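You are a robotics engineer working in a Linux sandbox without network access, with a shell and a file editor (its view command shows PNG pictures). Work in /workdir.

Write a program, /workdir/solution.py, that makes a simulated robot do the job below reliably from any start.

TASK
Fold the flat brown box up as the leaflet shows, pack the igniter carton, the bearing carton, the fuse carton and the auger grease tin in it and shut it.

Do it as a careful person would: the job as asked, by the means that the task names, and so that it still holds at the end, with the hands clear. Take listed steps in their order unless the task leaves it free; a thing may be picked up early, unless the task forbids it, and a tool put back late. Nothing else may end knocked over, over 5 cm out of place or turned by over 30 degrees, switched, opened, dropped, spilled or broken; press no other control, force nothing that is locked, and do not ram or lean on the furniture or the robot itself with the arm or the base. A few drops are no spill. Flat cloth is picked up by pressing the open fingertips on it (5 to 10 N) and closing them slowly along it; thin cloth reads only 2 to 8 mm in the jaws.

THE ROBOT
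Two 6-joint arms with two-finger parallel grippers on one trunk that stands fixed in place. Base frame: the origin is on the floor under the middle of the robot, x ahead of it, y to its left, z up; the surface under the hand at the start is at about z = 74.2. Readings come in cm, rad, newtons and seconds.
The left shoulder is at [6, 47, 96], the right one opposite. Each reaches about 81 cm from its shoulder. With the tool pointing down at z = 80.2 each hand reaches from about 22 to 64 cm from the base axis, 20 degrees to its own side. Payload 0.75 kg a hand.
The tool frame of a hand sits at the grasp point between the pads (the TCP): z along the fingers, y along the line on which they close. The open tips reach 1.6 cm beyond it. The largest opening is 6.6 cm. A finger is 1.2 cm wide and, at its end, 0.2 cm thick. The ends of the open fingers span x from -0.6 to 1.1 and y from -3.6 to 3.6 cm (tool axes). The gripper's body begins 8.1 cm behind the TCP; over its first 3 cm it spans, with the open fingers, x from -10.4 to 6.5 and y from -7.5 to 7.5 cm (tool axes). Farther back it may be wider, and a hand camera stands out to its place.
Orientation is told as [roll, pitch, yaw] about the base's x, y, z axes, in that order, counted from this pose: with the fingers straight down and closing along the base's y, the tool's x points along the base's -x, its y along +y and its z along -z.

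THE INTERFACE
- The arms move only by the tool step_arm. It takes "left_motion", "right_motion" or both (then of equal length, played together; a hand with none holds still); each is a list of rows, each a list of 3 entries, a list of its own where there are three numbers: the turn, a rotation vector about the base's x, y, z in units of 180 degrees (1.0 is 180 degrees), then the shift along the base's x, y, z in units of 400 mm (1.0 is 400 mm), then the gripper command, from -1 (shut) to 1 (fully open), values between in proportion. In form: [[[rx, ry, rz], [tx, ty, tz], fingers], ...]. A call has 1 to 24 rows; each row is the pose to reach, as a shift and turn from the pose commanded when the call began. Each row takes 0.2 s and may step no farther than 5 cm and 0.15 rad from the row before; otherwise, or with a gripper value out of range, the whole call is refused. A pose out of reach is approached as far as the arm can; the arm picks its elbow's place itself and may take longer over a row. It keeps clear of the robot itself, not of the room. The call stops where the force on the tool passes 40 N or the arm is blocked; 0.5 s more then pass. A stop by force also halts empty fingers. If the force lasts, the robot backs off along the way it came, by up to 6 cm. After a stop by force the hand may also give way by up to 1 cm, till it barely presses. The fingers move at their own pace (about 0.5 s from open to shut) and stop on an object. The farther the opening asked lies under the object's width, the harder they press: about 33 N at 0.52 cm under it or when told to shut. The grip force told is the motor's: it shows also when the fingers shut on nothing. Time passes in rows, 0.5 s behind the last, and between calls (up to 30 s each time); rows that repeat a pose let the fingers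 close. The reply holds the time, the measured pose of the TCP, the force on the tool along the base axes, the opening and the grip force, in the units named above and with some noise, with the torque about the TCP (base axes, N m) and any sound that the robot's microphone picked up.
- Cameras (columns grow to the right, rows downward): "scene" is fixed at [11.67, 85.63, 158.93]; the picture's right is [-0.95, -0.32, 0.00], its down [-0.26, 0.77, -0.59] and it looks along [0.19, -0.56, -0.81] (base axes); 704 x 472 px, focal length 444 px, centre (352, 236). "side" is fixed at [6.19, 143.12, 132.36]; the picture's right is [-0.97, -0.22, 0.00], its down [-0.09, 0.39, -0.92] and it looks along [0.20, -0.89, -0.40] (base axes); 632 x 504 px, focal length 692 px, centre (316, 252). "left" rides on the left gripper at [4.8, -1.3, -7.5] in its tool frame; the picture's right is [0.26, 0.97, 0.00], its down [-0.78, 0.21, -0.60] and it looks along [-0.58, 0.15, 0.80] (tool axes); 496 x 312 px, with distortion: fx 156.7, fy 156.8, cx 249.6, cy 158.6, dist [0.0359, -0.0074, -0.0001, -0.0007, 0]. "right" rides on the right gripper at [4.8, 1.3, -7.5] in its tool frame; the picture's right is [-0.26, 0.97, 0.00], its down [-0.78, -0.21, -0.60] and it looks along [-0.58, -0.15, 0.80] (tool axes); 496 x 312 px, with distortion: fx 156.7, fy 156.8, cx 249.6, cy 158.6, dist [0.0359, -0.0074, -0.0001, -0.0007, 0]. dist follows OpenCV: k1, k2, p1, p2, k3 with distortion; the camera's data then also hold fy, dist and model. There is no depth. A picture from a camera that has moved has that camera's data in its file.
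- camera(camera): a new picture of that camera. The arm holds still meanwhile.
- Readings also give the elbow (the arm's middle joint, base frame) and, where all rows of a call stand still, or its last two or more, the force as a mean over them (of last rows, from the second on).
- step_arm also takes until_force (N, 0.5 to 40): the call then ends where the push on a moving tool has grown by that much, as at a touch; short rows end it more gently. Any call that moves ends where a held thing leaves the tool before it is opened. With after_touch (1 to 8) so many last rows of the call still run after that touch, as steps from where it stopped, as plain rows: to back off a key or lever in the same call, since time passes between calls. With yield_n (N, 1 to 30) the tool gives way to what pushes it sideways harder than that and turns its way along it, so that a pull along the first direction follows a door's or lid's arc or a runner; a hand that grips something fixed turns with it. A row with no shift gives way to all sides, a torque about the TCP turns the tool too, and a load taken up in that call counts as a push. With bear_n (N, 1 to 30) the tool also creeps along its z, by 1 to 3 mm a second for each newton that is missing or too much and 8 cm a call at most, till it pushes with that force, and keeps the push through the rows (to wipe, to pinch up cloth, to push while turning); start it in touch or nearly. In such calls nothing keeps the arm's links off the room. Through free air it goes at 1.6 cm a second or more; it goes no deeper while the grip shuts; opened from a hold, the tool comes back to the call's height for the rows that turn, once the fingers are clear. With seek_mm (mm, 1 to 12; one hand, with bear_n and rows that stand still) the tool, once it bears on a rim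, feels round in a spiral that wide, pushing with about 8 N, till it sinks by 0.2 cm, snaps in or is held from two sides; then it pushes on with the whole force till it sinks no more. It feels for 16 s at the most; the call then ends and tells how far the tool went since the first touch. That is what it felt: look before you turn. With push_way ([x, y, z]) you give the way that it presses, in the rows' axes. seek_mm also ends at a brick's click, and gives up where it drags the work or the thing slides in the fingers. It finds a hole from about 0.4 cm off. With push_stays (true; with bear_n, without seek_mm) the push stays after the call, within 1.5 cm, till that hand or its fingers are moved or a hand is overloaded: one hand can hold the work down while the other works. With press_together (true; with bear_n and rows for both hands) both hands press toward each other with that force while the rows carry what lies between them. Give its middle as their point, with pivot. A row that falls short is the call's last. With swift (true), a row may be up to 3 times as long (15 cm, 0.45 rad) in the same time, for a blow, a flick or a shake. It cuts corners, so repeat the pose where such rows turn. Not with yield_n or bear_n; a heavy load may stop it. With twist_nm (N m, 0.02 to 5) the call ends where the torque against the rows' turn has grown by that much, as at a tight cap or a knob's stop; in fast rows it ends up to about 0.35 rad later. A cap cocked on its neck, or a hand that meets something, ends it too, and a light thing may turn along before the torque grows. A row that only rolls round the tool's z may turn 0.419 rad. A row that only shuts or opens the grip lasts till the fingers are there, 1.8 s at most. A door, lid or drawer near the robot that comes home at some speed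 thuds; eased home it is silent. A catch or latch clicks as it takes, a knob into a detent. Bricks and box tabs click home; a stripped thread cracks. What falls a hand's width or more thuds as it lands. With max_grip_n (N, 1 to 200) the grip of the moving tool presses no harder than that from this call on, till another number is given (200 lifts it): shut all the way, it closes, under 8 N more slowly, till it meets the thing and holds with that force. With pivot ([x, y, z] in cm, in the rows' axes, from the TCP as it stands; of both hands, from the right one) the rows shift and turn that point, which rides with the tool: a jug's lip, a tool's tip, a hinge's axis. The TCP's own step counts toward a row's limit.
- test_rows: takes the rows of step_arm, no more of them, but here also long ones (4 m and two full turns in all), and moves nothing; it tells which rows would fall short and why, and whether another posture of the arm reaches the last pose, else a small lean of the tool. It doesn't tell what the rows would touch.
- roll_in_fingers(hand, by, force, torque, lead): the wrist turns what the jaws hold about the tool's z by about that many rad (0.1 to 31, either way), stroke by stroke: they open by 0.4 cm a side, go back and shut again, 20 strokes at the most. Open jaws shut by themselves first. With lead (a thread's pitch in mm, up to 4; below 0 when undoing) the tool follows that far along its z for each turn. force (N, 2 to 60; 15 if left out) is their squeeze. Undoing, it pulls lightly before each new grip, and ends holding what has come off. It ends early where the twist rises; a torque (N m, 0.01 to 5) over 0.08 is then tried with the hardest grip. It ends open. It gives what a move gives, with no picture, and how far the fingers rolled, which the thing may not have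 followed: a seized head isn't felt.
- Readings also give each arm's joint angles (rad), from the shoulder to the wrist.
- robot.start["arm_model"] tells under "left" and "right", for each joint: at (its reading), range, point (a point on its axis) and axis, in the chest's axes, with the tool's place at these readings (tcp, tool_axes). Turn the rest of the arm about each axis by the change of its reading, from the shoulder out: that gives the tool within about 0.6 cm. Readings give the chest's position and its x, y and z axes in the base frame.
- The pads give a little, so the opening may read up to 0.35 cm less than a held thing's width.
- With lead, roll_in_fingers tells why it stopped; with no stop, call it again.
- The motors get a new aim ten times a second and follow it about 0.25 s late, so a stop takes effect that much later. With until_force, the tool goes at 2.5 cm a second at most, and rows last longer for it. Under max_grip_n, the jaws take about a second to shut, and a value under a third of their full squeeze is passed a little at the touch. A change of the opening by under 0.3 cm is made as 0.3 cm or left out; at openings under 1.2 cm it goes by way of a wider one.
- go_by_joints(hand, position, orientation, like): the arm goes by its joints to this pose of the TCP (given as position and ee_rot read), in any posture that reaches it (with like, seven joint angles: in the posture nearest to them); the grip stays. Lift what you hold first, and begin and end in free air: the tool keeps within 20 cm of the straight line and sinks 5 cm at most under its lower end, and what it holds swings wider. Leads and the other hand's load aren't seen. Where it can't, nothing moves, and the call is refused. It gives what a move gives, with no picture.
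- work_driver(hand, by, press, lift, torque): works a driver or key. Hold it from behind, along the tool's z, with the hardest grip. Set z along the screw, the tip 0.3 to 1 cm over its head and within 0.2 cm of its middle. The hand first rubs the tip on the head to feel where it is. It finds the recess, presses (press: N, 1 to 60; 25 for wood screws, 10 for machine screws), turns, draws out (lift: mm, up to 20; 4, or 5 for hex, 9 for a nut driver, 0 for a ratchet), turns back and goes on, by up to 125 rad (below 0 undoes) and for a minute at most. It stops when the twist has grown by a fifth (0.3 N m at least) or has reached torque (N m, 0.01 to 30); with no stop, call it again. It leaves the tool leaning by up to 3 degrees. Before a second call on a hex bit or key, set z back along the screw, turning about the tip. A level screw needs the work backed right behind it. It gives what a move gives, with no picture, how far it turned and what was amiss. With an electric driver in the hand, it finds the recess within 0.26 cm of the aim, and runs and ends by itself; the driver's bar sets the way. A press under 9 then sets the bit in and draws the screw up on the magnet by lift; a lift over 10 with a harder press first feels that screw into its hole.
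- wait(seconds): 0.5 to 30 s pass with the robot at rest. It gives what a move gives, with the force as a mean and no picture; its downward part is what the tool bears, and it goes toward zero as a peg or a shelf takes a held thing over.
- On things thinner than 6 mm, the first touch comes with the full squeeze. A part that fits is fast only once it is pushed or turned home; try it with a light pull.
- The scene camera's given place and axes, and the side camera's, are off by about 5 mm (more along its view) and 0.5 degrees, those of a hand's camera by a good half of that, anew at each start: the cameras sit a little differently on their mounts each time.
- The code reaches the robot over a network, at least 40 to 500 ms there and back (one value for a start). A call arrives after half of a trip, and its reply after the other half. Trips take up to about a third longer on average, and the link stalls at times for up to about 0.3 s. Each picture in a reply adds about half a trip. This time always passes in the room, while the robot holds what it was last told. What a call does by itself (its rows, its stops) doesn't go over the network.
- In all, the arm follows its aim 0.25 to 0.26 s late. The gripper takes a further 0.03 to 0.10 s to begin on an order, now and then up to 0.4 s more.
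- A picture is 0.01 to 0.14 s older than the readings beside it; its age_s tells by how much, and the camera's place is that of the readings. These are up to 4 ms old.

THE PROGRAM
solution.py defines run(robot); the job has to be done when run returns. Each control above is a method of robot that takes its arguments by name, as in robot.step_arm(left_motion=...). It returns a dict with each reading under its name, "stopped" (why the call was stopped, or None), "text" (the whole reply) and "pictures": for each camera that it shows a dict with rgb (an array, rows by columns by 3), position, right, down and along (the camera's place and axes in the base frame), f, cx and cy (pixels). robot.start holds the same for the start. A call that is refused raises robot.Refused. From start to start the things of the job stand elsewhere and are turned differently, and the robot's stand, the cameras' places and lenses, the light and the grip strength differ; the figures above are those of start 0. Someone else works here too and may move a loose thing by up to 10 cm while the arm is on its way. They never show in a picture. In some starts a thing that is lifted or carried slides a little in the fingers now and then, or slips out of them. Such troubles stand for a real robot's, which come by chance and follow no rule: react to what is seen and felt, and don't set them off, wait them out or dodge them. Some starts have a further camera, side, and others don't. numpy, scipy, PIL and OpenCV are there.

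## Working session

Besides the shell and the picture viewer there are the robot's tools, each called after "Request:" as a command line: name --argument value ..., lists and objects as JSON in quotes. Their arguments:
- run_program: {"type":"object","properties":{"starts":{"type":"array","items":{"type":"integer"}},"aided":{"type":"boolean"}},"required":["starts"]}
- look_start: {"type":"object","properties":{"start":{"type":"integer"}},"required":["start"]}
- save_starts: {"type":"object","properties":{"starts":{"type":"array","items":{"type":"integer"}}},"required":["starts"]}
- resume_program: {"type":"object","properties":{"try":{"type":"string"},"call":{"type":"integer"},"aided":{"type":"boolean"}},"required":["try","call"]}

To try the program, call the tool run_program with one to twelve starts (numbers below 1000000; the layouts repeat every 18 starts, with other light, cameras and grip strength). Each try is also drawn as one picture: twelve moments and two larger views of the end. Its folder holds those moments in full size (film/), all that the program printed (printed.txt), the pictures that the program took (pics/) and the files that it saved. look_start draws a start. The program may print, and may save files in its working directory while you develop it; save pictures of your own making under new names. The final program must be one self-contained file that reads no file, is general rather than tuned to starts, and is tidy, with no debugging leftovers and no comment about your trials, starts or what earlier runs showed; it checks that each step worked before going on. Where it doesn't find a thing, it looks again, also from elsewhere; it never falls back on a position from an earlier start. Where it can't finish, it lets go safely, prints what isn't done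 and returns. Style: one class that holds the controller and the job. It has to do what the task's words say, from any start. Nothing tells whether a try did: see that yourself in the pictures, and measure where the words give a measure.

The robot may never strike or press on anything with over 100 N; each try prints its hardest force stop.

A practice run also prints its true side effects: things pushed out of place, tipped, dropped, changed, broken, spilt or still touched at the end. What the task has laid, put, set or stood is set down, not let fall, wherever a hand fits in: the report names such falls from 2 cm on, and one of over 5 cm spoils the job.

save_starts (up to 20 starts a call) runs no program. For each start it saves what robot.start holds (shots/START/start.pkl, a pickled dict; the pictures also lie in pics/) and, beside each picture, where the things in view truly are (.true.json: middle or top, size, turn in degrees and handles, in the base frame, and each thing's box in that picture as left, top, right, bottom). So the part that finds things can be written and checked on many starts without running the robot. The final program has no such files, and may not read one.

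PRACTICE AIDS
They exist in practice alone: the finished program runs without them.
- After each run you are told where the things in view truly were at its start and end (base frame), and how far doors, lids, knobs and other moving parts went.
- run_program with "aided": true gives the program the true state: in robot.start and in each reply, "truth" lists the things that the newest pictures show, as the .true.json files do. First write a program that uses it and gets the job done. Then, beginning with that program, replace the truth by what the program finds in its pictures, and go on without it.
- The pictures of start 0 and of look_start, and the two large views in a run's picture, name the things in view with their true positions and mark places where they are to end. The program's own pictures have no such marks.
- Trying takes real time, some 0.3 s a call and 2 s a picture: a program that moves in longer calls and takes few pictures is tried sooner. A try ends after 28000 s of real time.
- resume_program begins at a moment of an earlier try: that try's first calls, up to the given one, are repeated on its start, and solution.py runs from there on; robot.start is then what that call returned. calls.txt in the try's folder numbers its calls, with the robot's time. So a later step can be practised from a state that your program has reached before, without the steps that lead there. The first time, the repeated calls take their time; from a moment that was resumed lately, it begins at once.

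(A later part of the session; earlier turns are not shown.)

View /workdir/pics/m0.png

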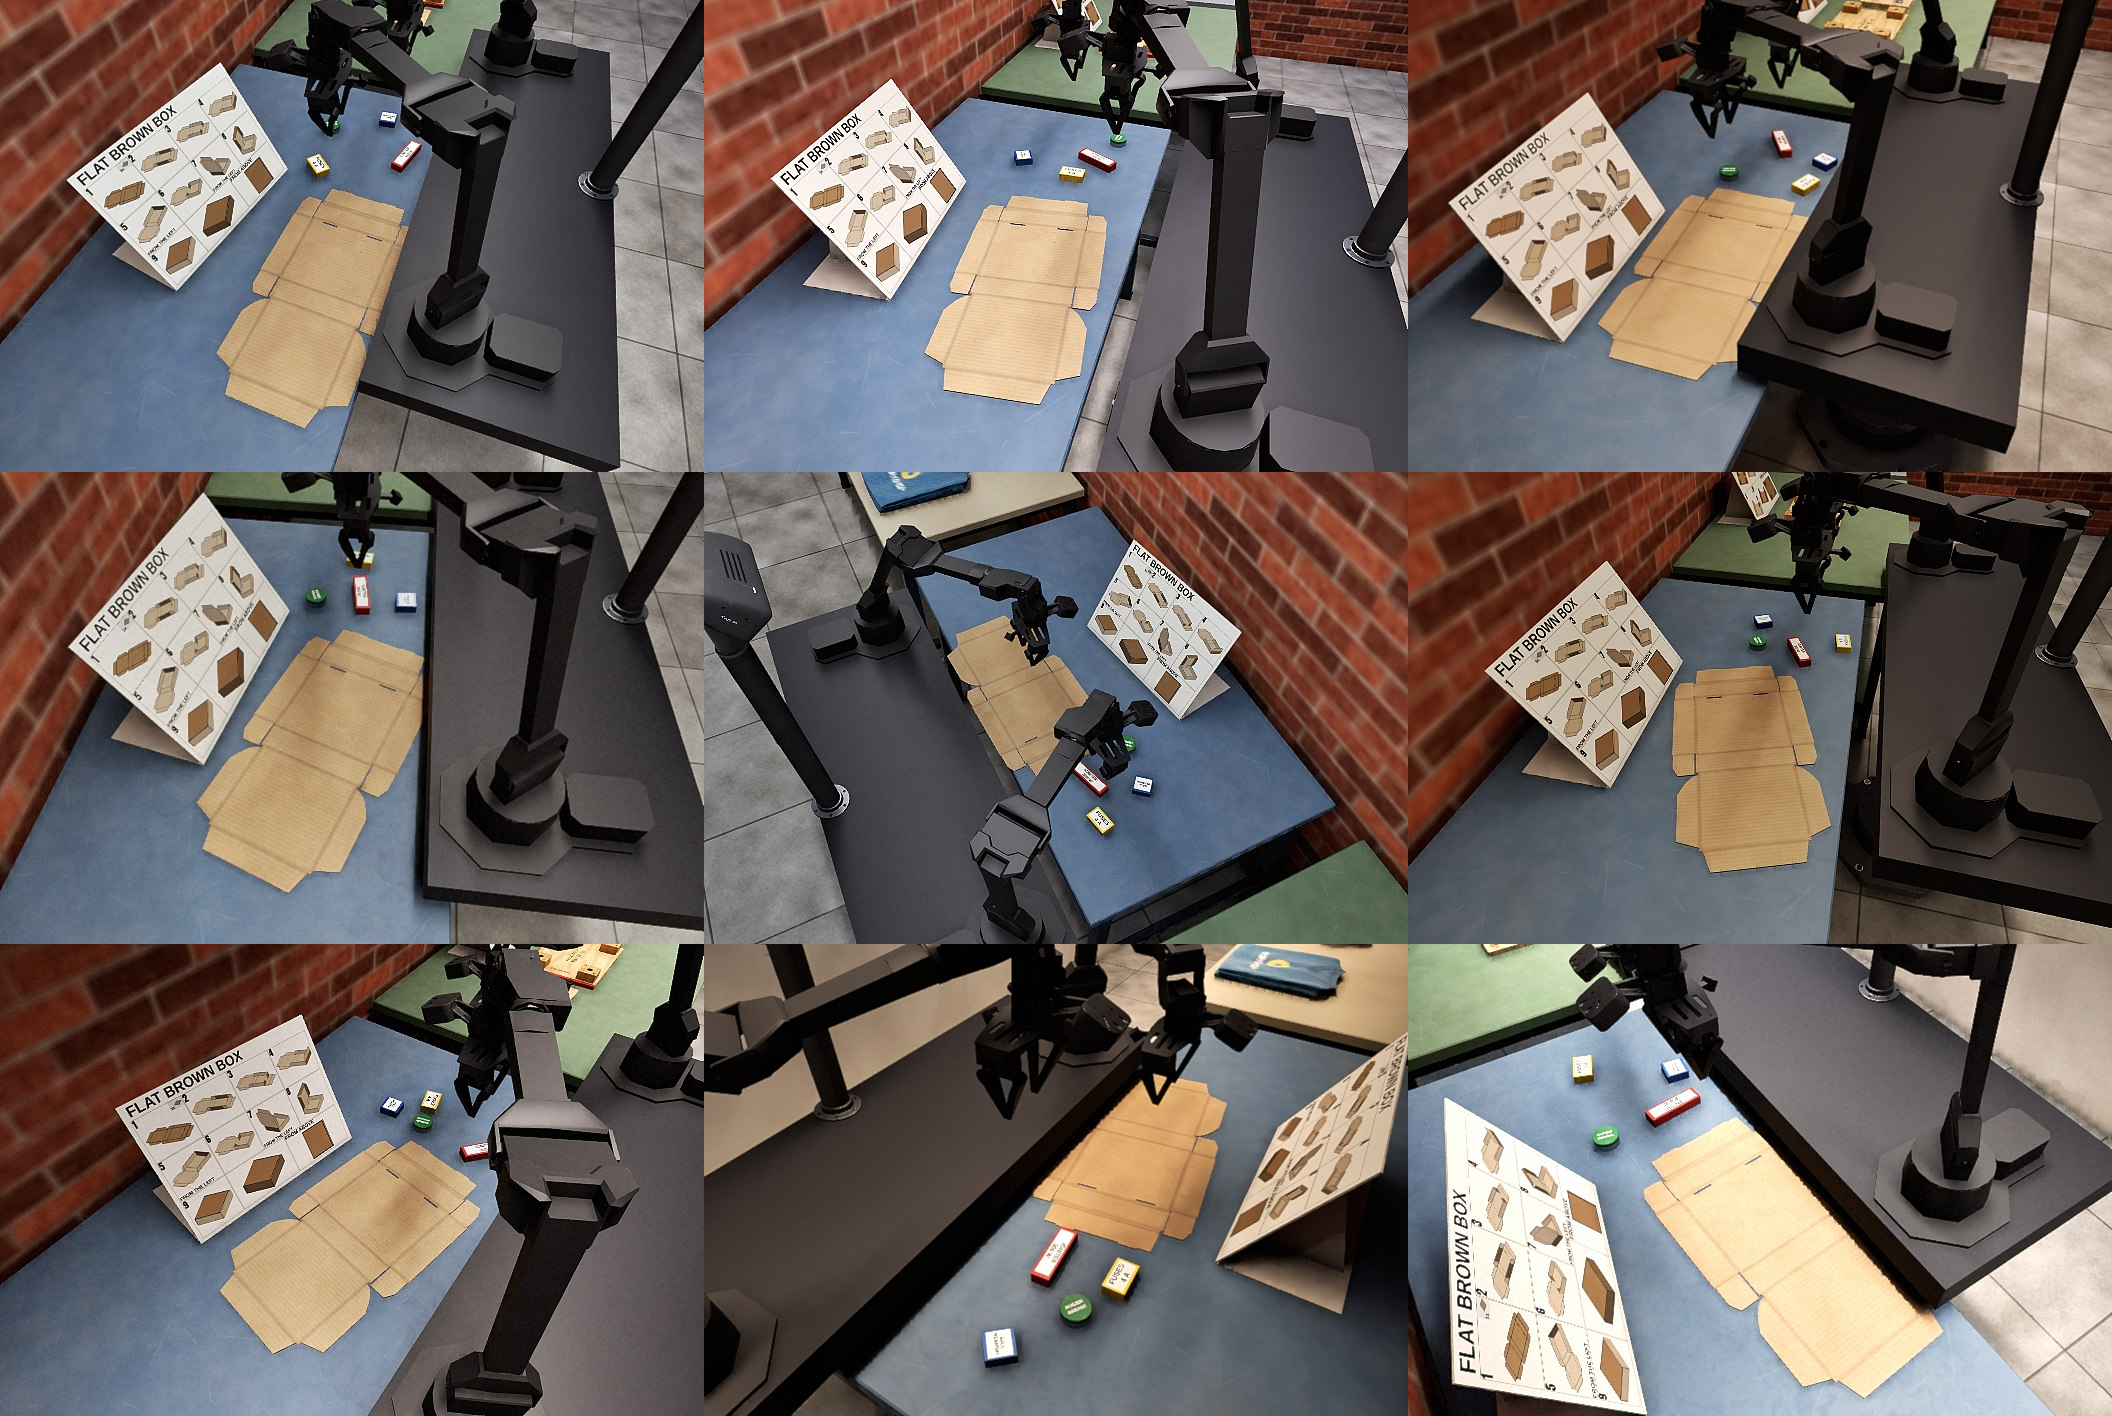

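View /workdir/pics/m1.png

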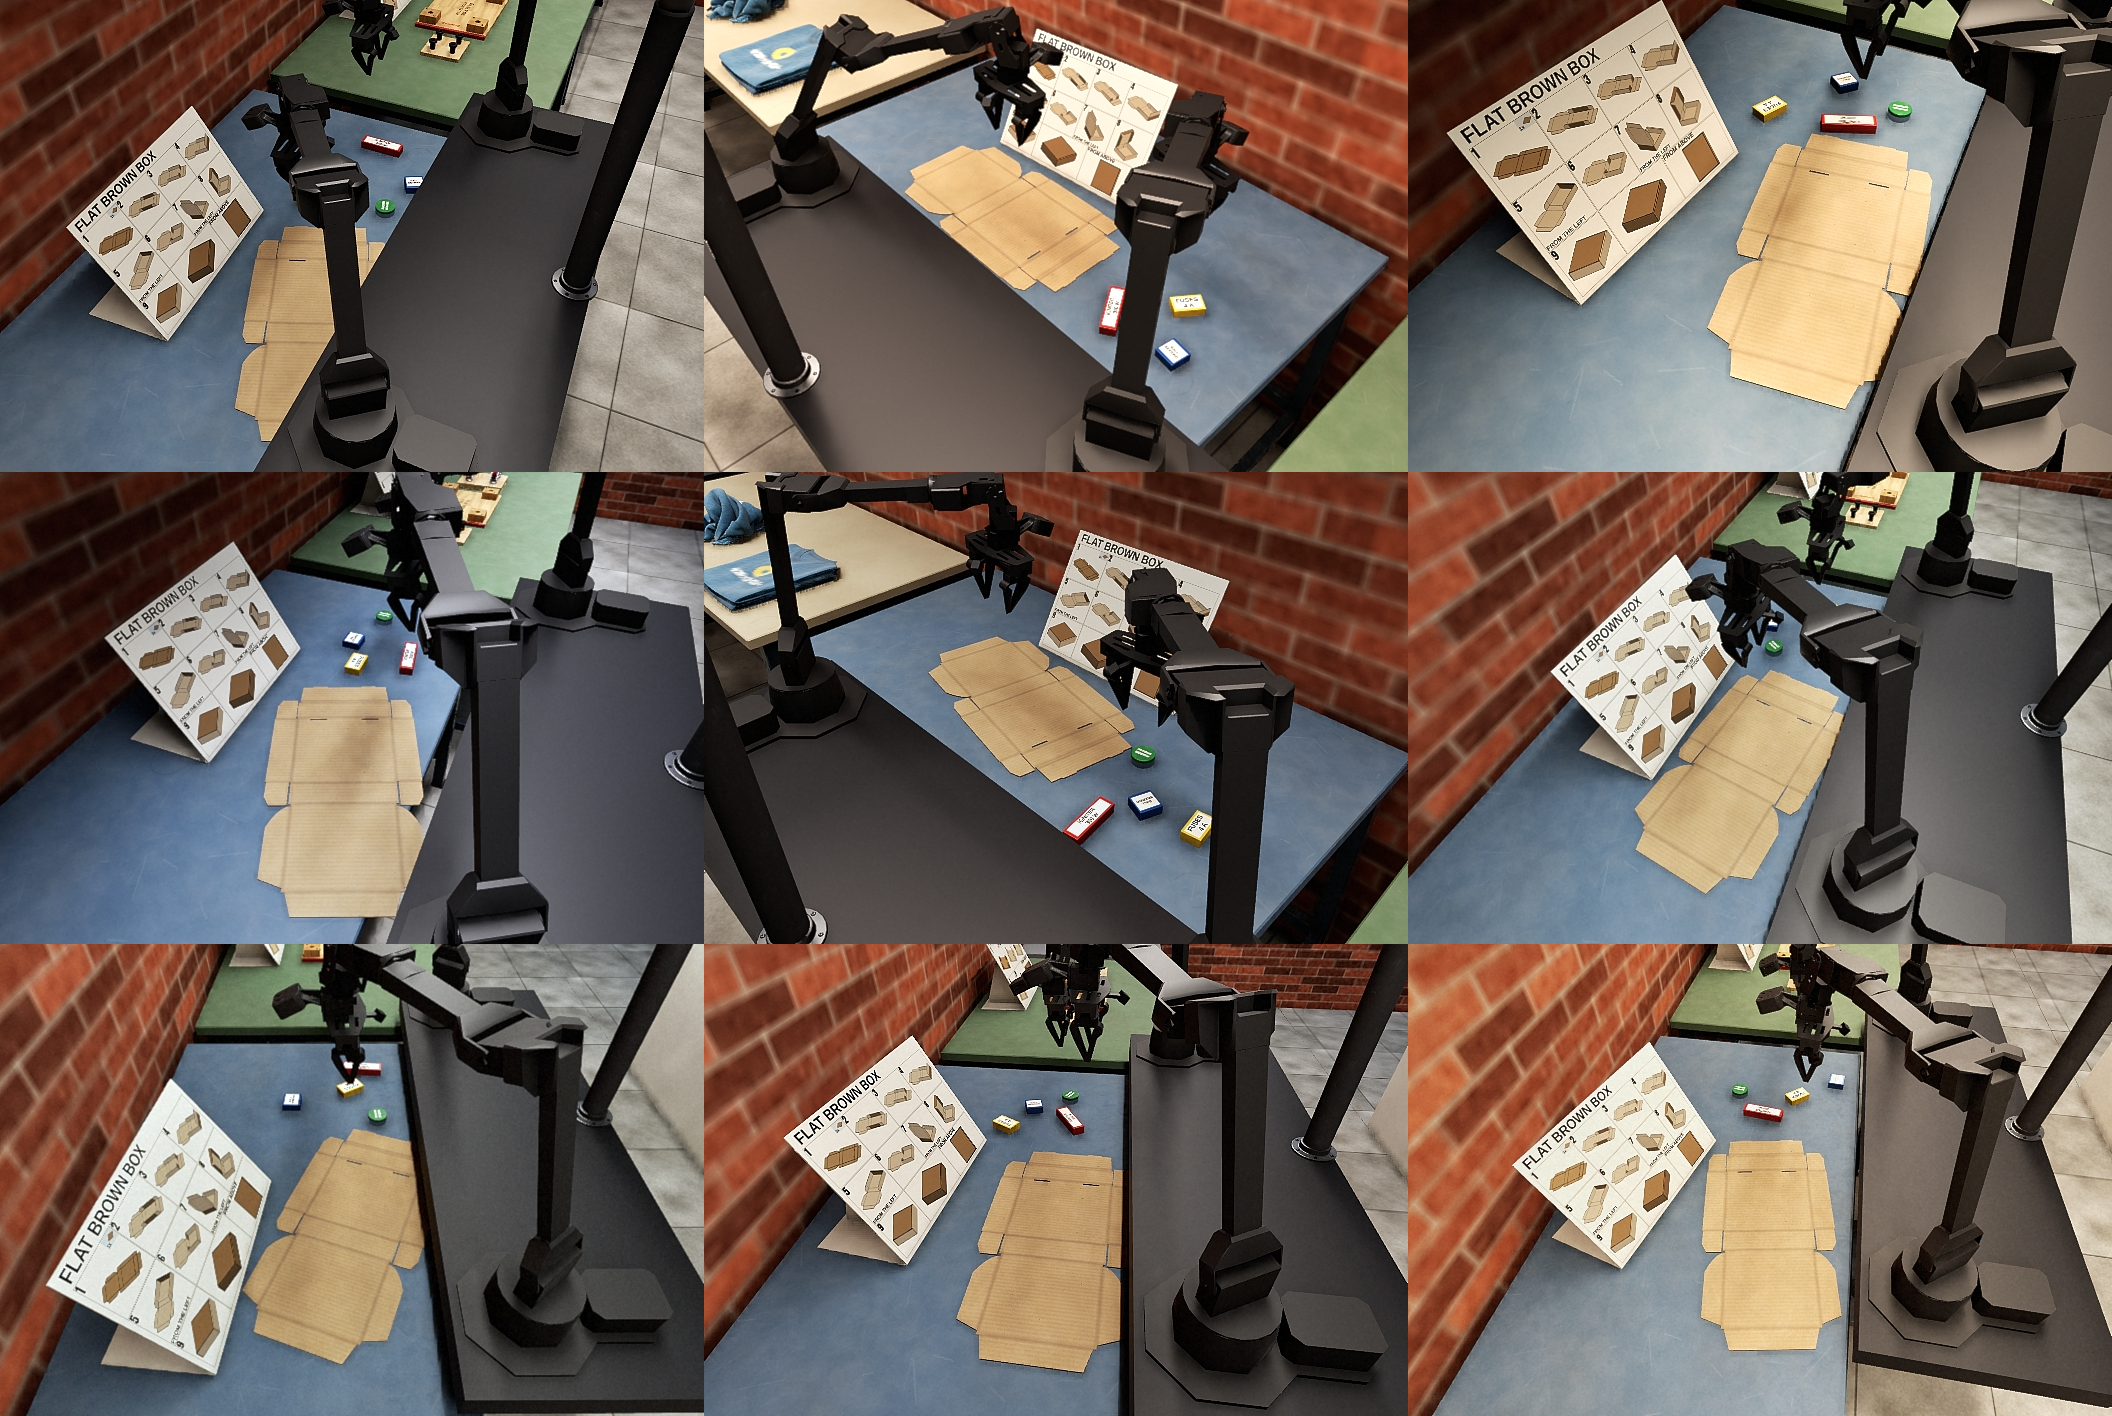

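```bash
cd /workdir; python3 -c "
from PIL import Image
import pickle
ims=[pickle.load(open(f'shots/{s}/start.pkl','rb'))['pictures']['side']['rgb'] for s in range(18)]
for k in range(2):
    M=Image.new('RGB',(632*3,504*3))
    for i in range(9): M.paste(Image.fromarray(ims[k*9+i]),((i%3)*632,(i//3)*504))
    M.save(f'pics/s{k}.png')
"
```

```text
(no output)
```

View /workdir/pics/s0.png

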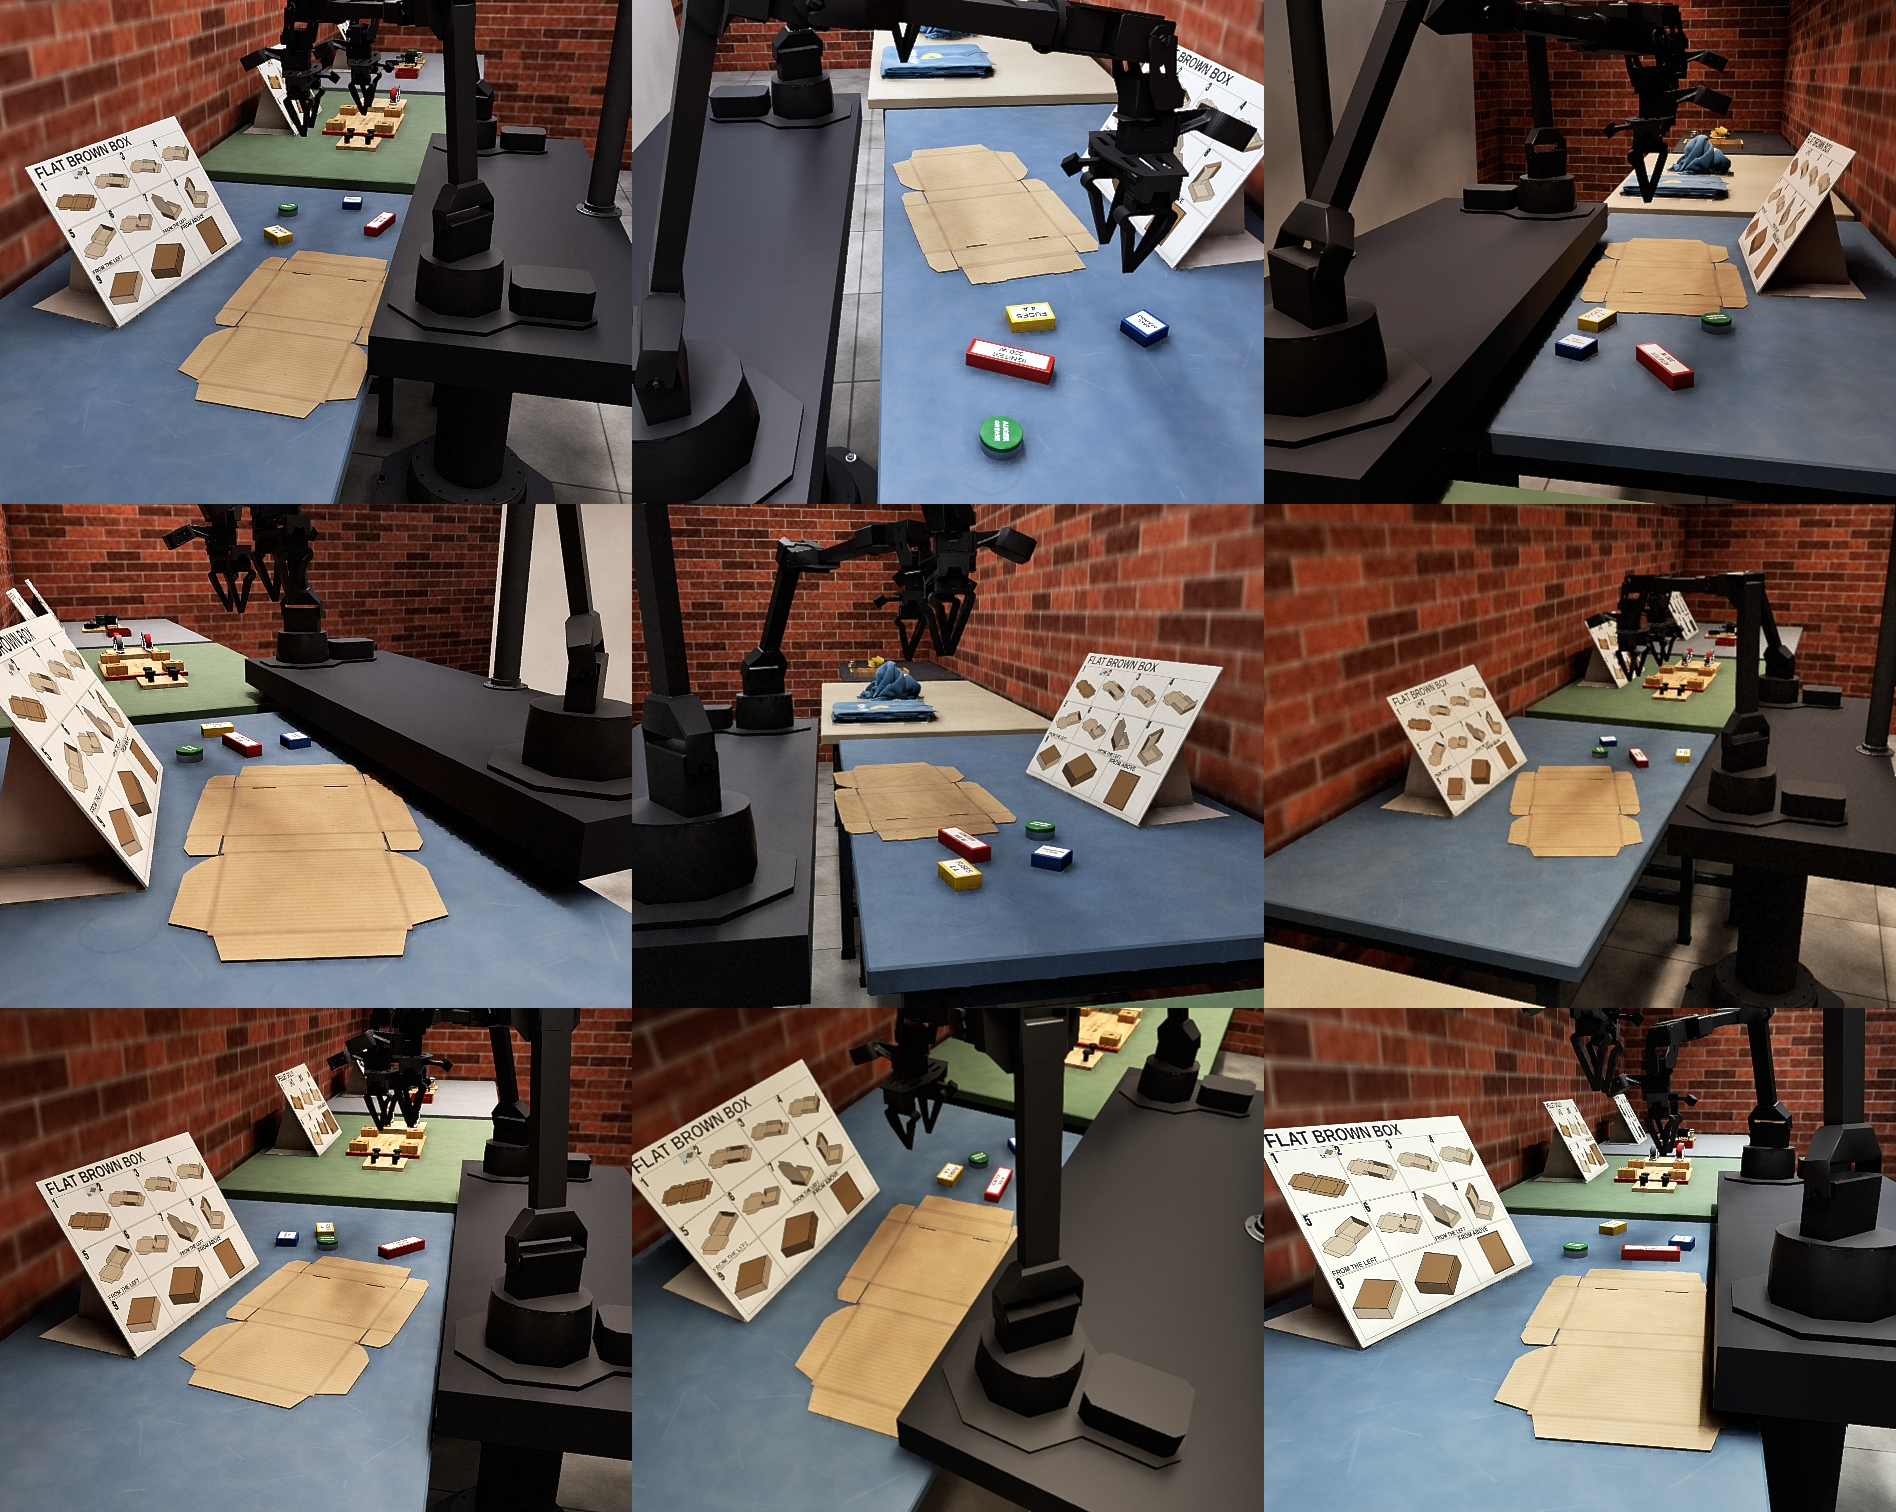

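```bash
cd /workdir; cat > solution.py <<'E'
import numpy as np, cv2
from scipy.spatial.transform import Rotation as Rot
R0=np.diag([-1.,1,-1])
def run(robot):
    st=robot.start
    print([ (t['name'],{k:v for k,v in t.items() if k not in('name','box')}) for t in st['truth']] if isinstance(st['truth'],list) else st['truth'])
    cmd={'left':[np.array(st['left_position']),Rot.from_euler('xyz',st['left_ee_rot']).as_matrix()@R0],
         'right':[np.array(st['right_position']),Rot.from_euler('xyz',st['right_ee_rot']).as_matrix()@R0]}
    def move(h,p,R,g=1):
        p0,Ra=cmd[h]
        rv=Rot.from_matrix(R@Ra.T).as_rotvec(); d=np.array(p)-p0
        n=int(max(np.linalg.norm(d)/3,np.linalg.norm(rv)/0.12))+1
        rows=[[list(rv*k/n/np.pi),list(d*k/n/40),g] for k in range(1,n+1)]
        r=robot.step_arm(**{h+'_motion':rows})
        cmd[h]=[np.array(p,float),R]
        print(r['text']); print(list(r['pictures']), list(r.keys()))
        return r
    # leaflet: centre 66.6,29.3 yaw -101
    yaw=np.radians(-11)
    Rz=Rot.from_euler('z',yaw).as_matrix()
    R=Rz@Rot.from_euler('y',np.radians(-25)).as_matrix()@Rot.from_euler('z',0).as_matrix()@R0
    c=np.array([66.6,29.3,87.5])
    for dy,dx,dz in ((0,-20,0),(10,-10,2),(-10,-10,2),(-10,-14,-5),(10,-14,-5)):
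        move('left',c+Rz@np.array([dx,dy,dz]),R)
        r=robot.camera(camera='left')
    print(r['text'])
E
```

```text
(no output)
```

Request:
run_program --starts '[0]' --aided true

```text
start 0: the program ran to its end; ended at 10 s after 10 calls; force stops 0; side effects: none; picture: runs/002_start0/film.png
truly, at the start (base frame, cm): flat brown box middle [31.2, 32.9, 74.3], turned -3.0 degrees; igniter carton middle [24.9, -4.1, 75.3], turned -105.0 degrees; flat brown box inside top [31.2, 33.0, 74.5], turned -3.0 degrees; bearing carton middle [33.6, -17.2, 75.2], turned 5.0 degrees; fuse carton middle [45.9, 7.2, 75.2], turned 137.0 degrees; auger grease tin middle [47.9, -8.9, 75.3], turned 30.0 degrees; flat brown box front wall middle [30.7, 21.2, 74.3], turned to -0.0 degrees (shut 90.0, open 0.0); flat brown box wall top middle [30.5, 18.5, 74.3], turned to -0.0 degrees (shut 90.0, open 0.0); flat brown box right front ear middle [43.2, 20.5, 74.3], turned to -0.0 degrees (shut 90.0, open 0.0); flat brown box inner wall middle [30.4, 15.7, 74.3], turned to 0.0 degrees (shut 90.0, open 0.0); flat brown box right side middle [43.8, 32.2, 74.3], turned to 0.0 degrees (shut 90.0, open 0.0); flat brown box left front ear middle [18.1, 21.7, 74.3], turned to -0.0 degrees (shut 90.0, open 0.0); flat brown box left side middle [18.6, 33.5, 74.3], turned to 0.0 degrees (shut 90.0, open 0.0); box leaflet middle [66.6, 29.3, 87.5], turned -101.0 degrees; flat brown box back wall middle [31.8, 44.5, 74.3], turned to -0.0 degrees (shut 90.0, open 0.0); flat brown box right back ear middle [44.4, 43.8, 74.3], turned to 0.0 degrees (shut 90.0, open 0.0)
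truly, at the end (base frame, cm): flat brown box middle [31.2, 32.9, 74.3], turned -3.0 degrees; igniter carton middle [24.9, -4.1, 75.3], turned -105.0 degrees; flat brown box inside top [31.2, 33.0, 74.5], turned -3.0 degrees; bearing carton middle [33.6, -17.2, 75.2], turned 5.0 degrees; fuse carton middle [45.9, 7.2, 75.2], turned 137.0 degrees; auger grease tin middle [47.9, -8.9, 75.3], turned 30.0 degrees; flat brown box right back ear middle [44.4, 43.8, 74.3], turned to 0.0 degrees (shut 90.0, open 0.0); flat brown box right side middle [43.8, 32.2, 74.3], turned to 0.0 degrees (shut 90.0, open 0.0); box leaflet middle [66.6, 29.3, 87.5], turned -101.0 degrees; flat brown box right lid wing middle [44.0, 55.3, 74.3], turned to 0.0 degrees (shut 90.0, open 0.0); flat brown box back wall middle [31.8, 44.5, 74.3], turned to -0.0 degrees (shut 90.0, open 0.0); flat brown box right front ear middle [43.2, 20.5, 74.3], turned to -0.0 degrees (shut 90.0, open 0.0); flat brown box lid middle [32.4, 55.6, 74.3], turned to 0.0 degrees (shut 90.0, open 0.0); flat brown box front wall middle [30.7, 21.2, 74.3], turned to -0.0 degrees (shut 90.0, open 0.0); flat brown box lid flap middle [32.9, 66.2, 74.3], turned to 0.0 degrees (shut 90.0, open 0.0); flat brown box wall top middle [30.5, 18.5, 74.3], turned to -0.0 degrees (shut 90.0, open 0.0)
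truly, parts that move: flat brown box front wall turns from 90 (shut) to 0 (open) degrees: -0 at the start, -0 to -0 on the way, -0 at the end; flat brown box wall top turns from 90 (shut) to 0 (open) degrees: -0 at the start, -0 to -0 on the way, -0 at the end; flat brown box right front ear turns from 90 (shut) to 0 (open) degrees: -0 at the start, -0 to -0 on the way, -0 at the end; flat brown box inner wall turns from 90 (shut) to 0 (open) degrees: 0 at the start, 0 to 0 on the way, 0 at the end; flat brown box right side turns from 90 (shut) to 0 (open) degrees: 0 at the start, 0 to 0 on the way, 0 at the end; flat brown box left front ear turns from 90 (shut) to 0 (open) degrees: -0 at the start, -0 to -0 on the way, -0 at the end; flat brown box left side turns from 90 (shut) to 0 (open) degrees: 0 at the start, 0 to 0 on the way, 0 at the end; flat brown box back wall turns from 90 (shut) to 0 (open) degrees: -0 at the start, -0 to -0 on the way, -0 at the end
right_grip_force', 'right_joint angles', 'right_elbow', "left joints allow a turn about the tool's z of", 'chest position', 'chest axes', 'truth', 'pictures']
clock: 7.8
left_position: [50.97, 22.36, 83.21]
left_ee_rot: [-0.01, -0.445, -0.188]
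left_ft_force: [1.5, -0.5, 1.8]
left_torque: [0.05, 0.08, 0.0]
left_grip_width: 6.59
left_grip_force: 0.1
left_joint angles: [0.559, 0.492, 0.0, 1.737, -0.304, 0.511, 0.604]
left_elbow: [22.49, 36.69, 119.61]
right_position: [28.53, -4.92, 102.3]
right_ee_rot: [-0.01, 0.007, 0.002]
right_ft_force: [-0.6, -0.5, -0.5]
right_torque: [-0.01, -0.01, -0.03]
right_grip_width: 6.59
right_grip_force: 0.0
right_joint angles: [1.079, 0.435, 0.0, 1.082, 0.002, 1.637, 1.077]
right_elbow: [14.48, -31.1, 120.72]
left joints allow a turn about the tool's z of: [3.665, -2.443]
chest position: [0.02, 0.0, 96.0]
chest axes: [[1.0, 0.0, 0.0], [0.0, 1.0, 0.0], [0.0, 0.0, 1.0]]
[] ['stopped', 'text', 'clock', 'left_position', 'left_ee_rot', 'left_ft_force', 'left_torque', 'left_grip_width', 'left_grip_force', 'left_joint angles', 'left_elbow', 'right_position', 'right_ee_rot', 'right_ft_force', 'right_torque', 'right_grip_width', 'right_grip_force', 'right_joint angles', 'right_elbow', "left joints allow a turn about the tool's z of", 'chest position', 'chest axes', 'truth', 'pictures']
clock: 9.9
left_position: [54.01, 41.74, 81.31]
left_ee_rot: [-0.014, -0.415, -0.193]
left_ft_force: [1.1, -0.7, -1.7]
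left_torque: [-0.02, -0.11, 0.02]
left_grip_width: 6.59
left_grip_force: 0.0
left_joint angles: [0.086, 0.457, 0.0, 1.874, 0.147, 0.403, -0.236]
left_elbow: [24.49, 45.4, 120.28]
right_position: [28.53, -4.92, 102.3]
right_ee_rot: [-0.01, 0.007, 0.002]
right_ft_force: [-0.4, 0.0, 0.9]
right_torque: [-0.02, -0.05, 0.02]
right_grip_width: 6.59
right_grip_force: 0.2
right_joint angles: [1.079, 0.435, 0.0, 1.082, 0.002, 1.637, 1.077]
right_elbow: [14.48, -31.1, 120.72]
left joints allow a turn about the tool's z of: [2.793, -3.316]
chest position: [0.02, 0.0, 96.0]
chest axes: [[1.0, 0.0, 0.0], [0.0, 1.0, 0.0], [0.0, 0.0, 1.0]]
[] ['stopped', 'text', 'clock', 'left_position', 'left_ee_rot', 'left_ft_force', 'left_torque', 'left_grip_width', 'left_grip_force', 'left_joint angles', 'left_elbow', 'right_position', 'right_ee_rot', 'right_ft_force', 'right_torque', 'right_grip_width', 'right_grip_force', 'right_joint angles', 'right_elbow', "left joints allow a turn about the tool's z of", 'chest position', 'chest axes', 'truth', 'pictures']
taken
```

```bash
cd /workdir; ls -R runs/002_start0; cat runs/002_start0/calls.txt | cut -c1-300; head -c 3500 runs/002_start0/printed.txt; python3 -c "
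from PIL import Image
import glob
fs=sorted(glob.glob('runs/002_start0/pics/*left.png'))
print(fs)
fs=fs[-5:]
M=Image.new('RGB',(992*2,624*3))
for i,f in enumerate(fs): M.paste(Image.open(f).rotate(180).resize((992,624),Image.LANCZOS),((i%2)*992,(i//2)*624))
M.save('pics/a.png')
"
```

```text
runs/002_start0:
calls.txt
film
film.png
pics
printed.txt
solution.py

runs/002_start0/film:
00_0s.png
01_0s.png
02_0s.png
03_6s.png
04_6s.png
05_6s.png
06_6s.png
07_6s.png
08_6s.png
09_10s.png
10_10s.png
11_10s.png

runs/002_start0/pics:
000_left.json
000_left.png
000_right.json
000_right.png
000_scene.json
000_scene.png
000_side.json
000_side.png
002_left.json
002_left.png
004_left.json
004_left.png
007_left.json
007_left.png
009_left.json
009_left.png
011_left.json
011_left.png
1 2.2 s step_arm
2 2.3 s camera
3 4.0 s step_arm
4 4.1 s camera
5 6.4 s step_arm
6 6.5 s camera
7 7.8 s step_arm
8 7.9 s camera
9 9.9 s step_arm
10 10.1 s camera
[('flat brown box', {'centre': [31.2, 32.9, 74.3], 'size': [20.3, 18.3, 0.3], 'yaw': -3.0, 'tilt': 0, 'foot_top_z': [74.2, 74.5]}), ('igniter carton', {'centre': [24.9, -4.1, 75.3], 'size': [11.0, 3.2, 2.2], 'yaw': -105.0, 'tilt': 0, 'foot_top_z': [74.2, 76.4]}), ('flat brown box inside', {'top': [31.2, 33.0, 74.5], 'size': [17.6, 14.6], 'yaw': -3.0}), ('bearing carton', {'centre': [33.6, -17.2, 75.2], 'size': [4.6, 4.6, 2.0], 'yaw': 5.0, 'tilt': 0, 'foot_top_z': [74.2, 76.2]}), ('fuse carton', {'centre': [45.9, 7.2, 75.2], 'size': [6.2, 3.8, 2.0], 'yaw': 137.0, 'tilt': 0, 'foot_top_z': [74.2, 76.2]}), ('auger grease tin', {'centre': [47.9, -8.9, 75.3], 'size': [4.8, 4.8, 2.1], 'yaw': 30.0, 'tilt': 0, 'foot_top_z': [74.2, 76.3]}), ('flat brown box front wall', {'centre': [30.7, 21.2, 74.3], 'moves': 'turns', 'axis': [-1.0, 0.05, 0.0], 'pivot': [30.8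, 23.7, 74.3], 'now': -0.0, 'shut_open': [90.0, 0.0]}), ('flat brown box wall top', {'centre': [30.5, 18.5, 74.3], 'moves': 'turns', 'axis': [-1.0, 0.05, 0.0], 'pivot': [30.5, 18.8, 74.3], 'now': -0.0, 'shut_open': [90.0, 0.0]}), ('flat brown box right front ear', {'centre': [43.2, 20.5, 74.3], 'handles': [[42.7, 18.3, 74.3]], 'moves': 'turns', 'axis': [-1.0, 0.05, 0.0], 'pivot': [43.5, 23.4, 74.3], 'now': -0.0, 'shut_open': [90.0, 0.0]}), ('flat brown box inner wall', {'centre': [30.4, 15.7, 74.3], 'handles': [[30.3, 14.1, 74.3]], 'moves': 'turns', 'axis': [-1.0, 0.05, 0.0], 'pivot': [30.5, 18.1, 74.3], 'now': 0.0, 'shut_open': [90.0, 0.0]}), ('flat brown box right side', {'centre': [43.8, 32.2, 74.3], 'moves': 'turns', 'axis': [-0.05, -1.0, 0.0], 'pivot': [41.4, 32.4, 74.3], 'now': 0.0, 'shut_open': [90.0, 0.0]}), ('flat brown box left front ear', {'centre': [18.1, 21.7, 74.3], 'handles': [[19.0, 19.4, 74.3]], 'moves': 'turns', 'axis': [-1.0, 0.05, 0.0], 'pivot': [18.1, 24.7, 74.3], 'now': -0.0, 'shut_open': [90.0, 0.0]}), ('flat brown box left side', {'centre': [18.6, 33.5, 74.3], 'moves': 'turns', 'axis': [0.05, 1.0, 0.0], 'pivot': [21.1, 33.4, 74.3], 'now': 0.0, 'shut_open': [90.0, 0.0]}), ('box leaflet', {'centre': [66.6, 29.3, 87.5], 'size': [42.0, 19.3, 26.5], 'yaw': -101.0, 'tilt': 0, 'foot_top_z': [74.2, 100.7]}), ('flat brown box back wall', {'centre': [31.8, 44.5, 74.3], 'moves': 'turns', 'axis': [1.0, -0.05, 0.0], 'pivot': [31.7, 42.0, 74.3], 'now': -0.0, 'shut_open': [90.0, 0.0]}), ('flat brown box right back ear', {'centre': [44.4, 43.8, 74.3], 'handles': [[44.1, 45.9, 74.3]], 'moves': 'turns', 'axis': [1.0, -0.05, 0.0], 'pivot': [44.3, 41.0, 74.3], 'now': 0.0, 'shut_open': [90.0, 0.0]})]
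clock: 2.2
left_position: [46.78, 32.98, 88.32]
left_ee_rot: [-0.014, -0.443, -0.194]
left_ft_force: [1.0, -1.0, 1.5]
left_torque: [0.02, 0.08, 0.02]
left_grip_width: 6.59
left_grip_force: 0.1
left_joint angles: [0.358, 0.166, 0.0, 2.059, -0.12, 0.482, 0.255]
left_elbow: [16.11, 43.19, 124.6]
right_position: [28.53, -4.92, 102.3]
right_ee_rot: [-0.012, 0.007, 0.002]
right_ft_force: [0.6, 1.3, 1.1]
right_torque: [-0.1, 0.04, 0.01]
right_grip_width: 6.59
right_grip_force: 0.0
right_joint angles: [1.079, 0.435, 0.0, 1.082, 0.002, 1.637, 1.077]
right_elbow: [14.48, -31.1, 120.72]
left joints allow a turn about the tool's z of: [3.316, -2.793]
chest position: [0.02, 0.0, 96.0]
chest axes: [[1.0, 0.0, 0.0], [0.0, 1.0, 0.0], [0.0, 0.0, 1.0]]
[] ['stopped', 'text', 'clock', 'left_position', 'left_ee_rot', 'left_ft_force', 'left_torque', 'left_grip_width', 'left_grip_force', 'left_joint angles', 'left_['runs/002_start0/pics/000_left.png', 'runs/002_start0/pics/002_left.png', 'runs/002_start0/pics/004_left.png', 'runs/002_start0/pics/007_left.png', 'runs/002_start0/pics/009_left.png', 'runs/002_start0/pics/011_left.png']
```

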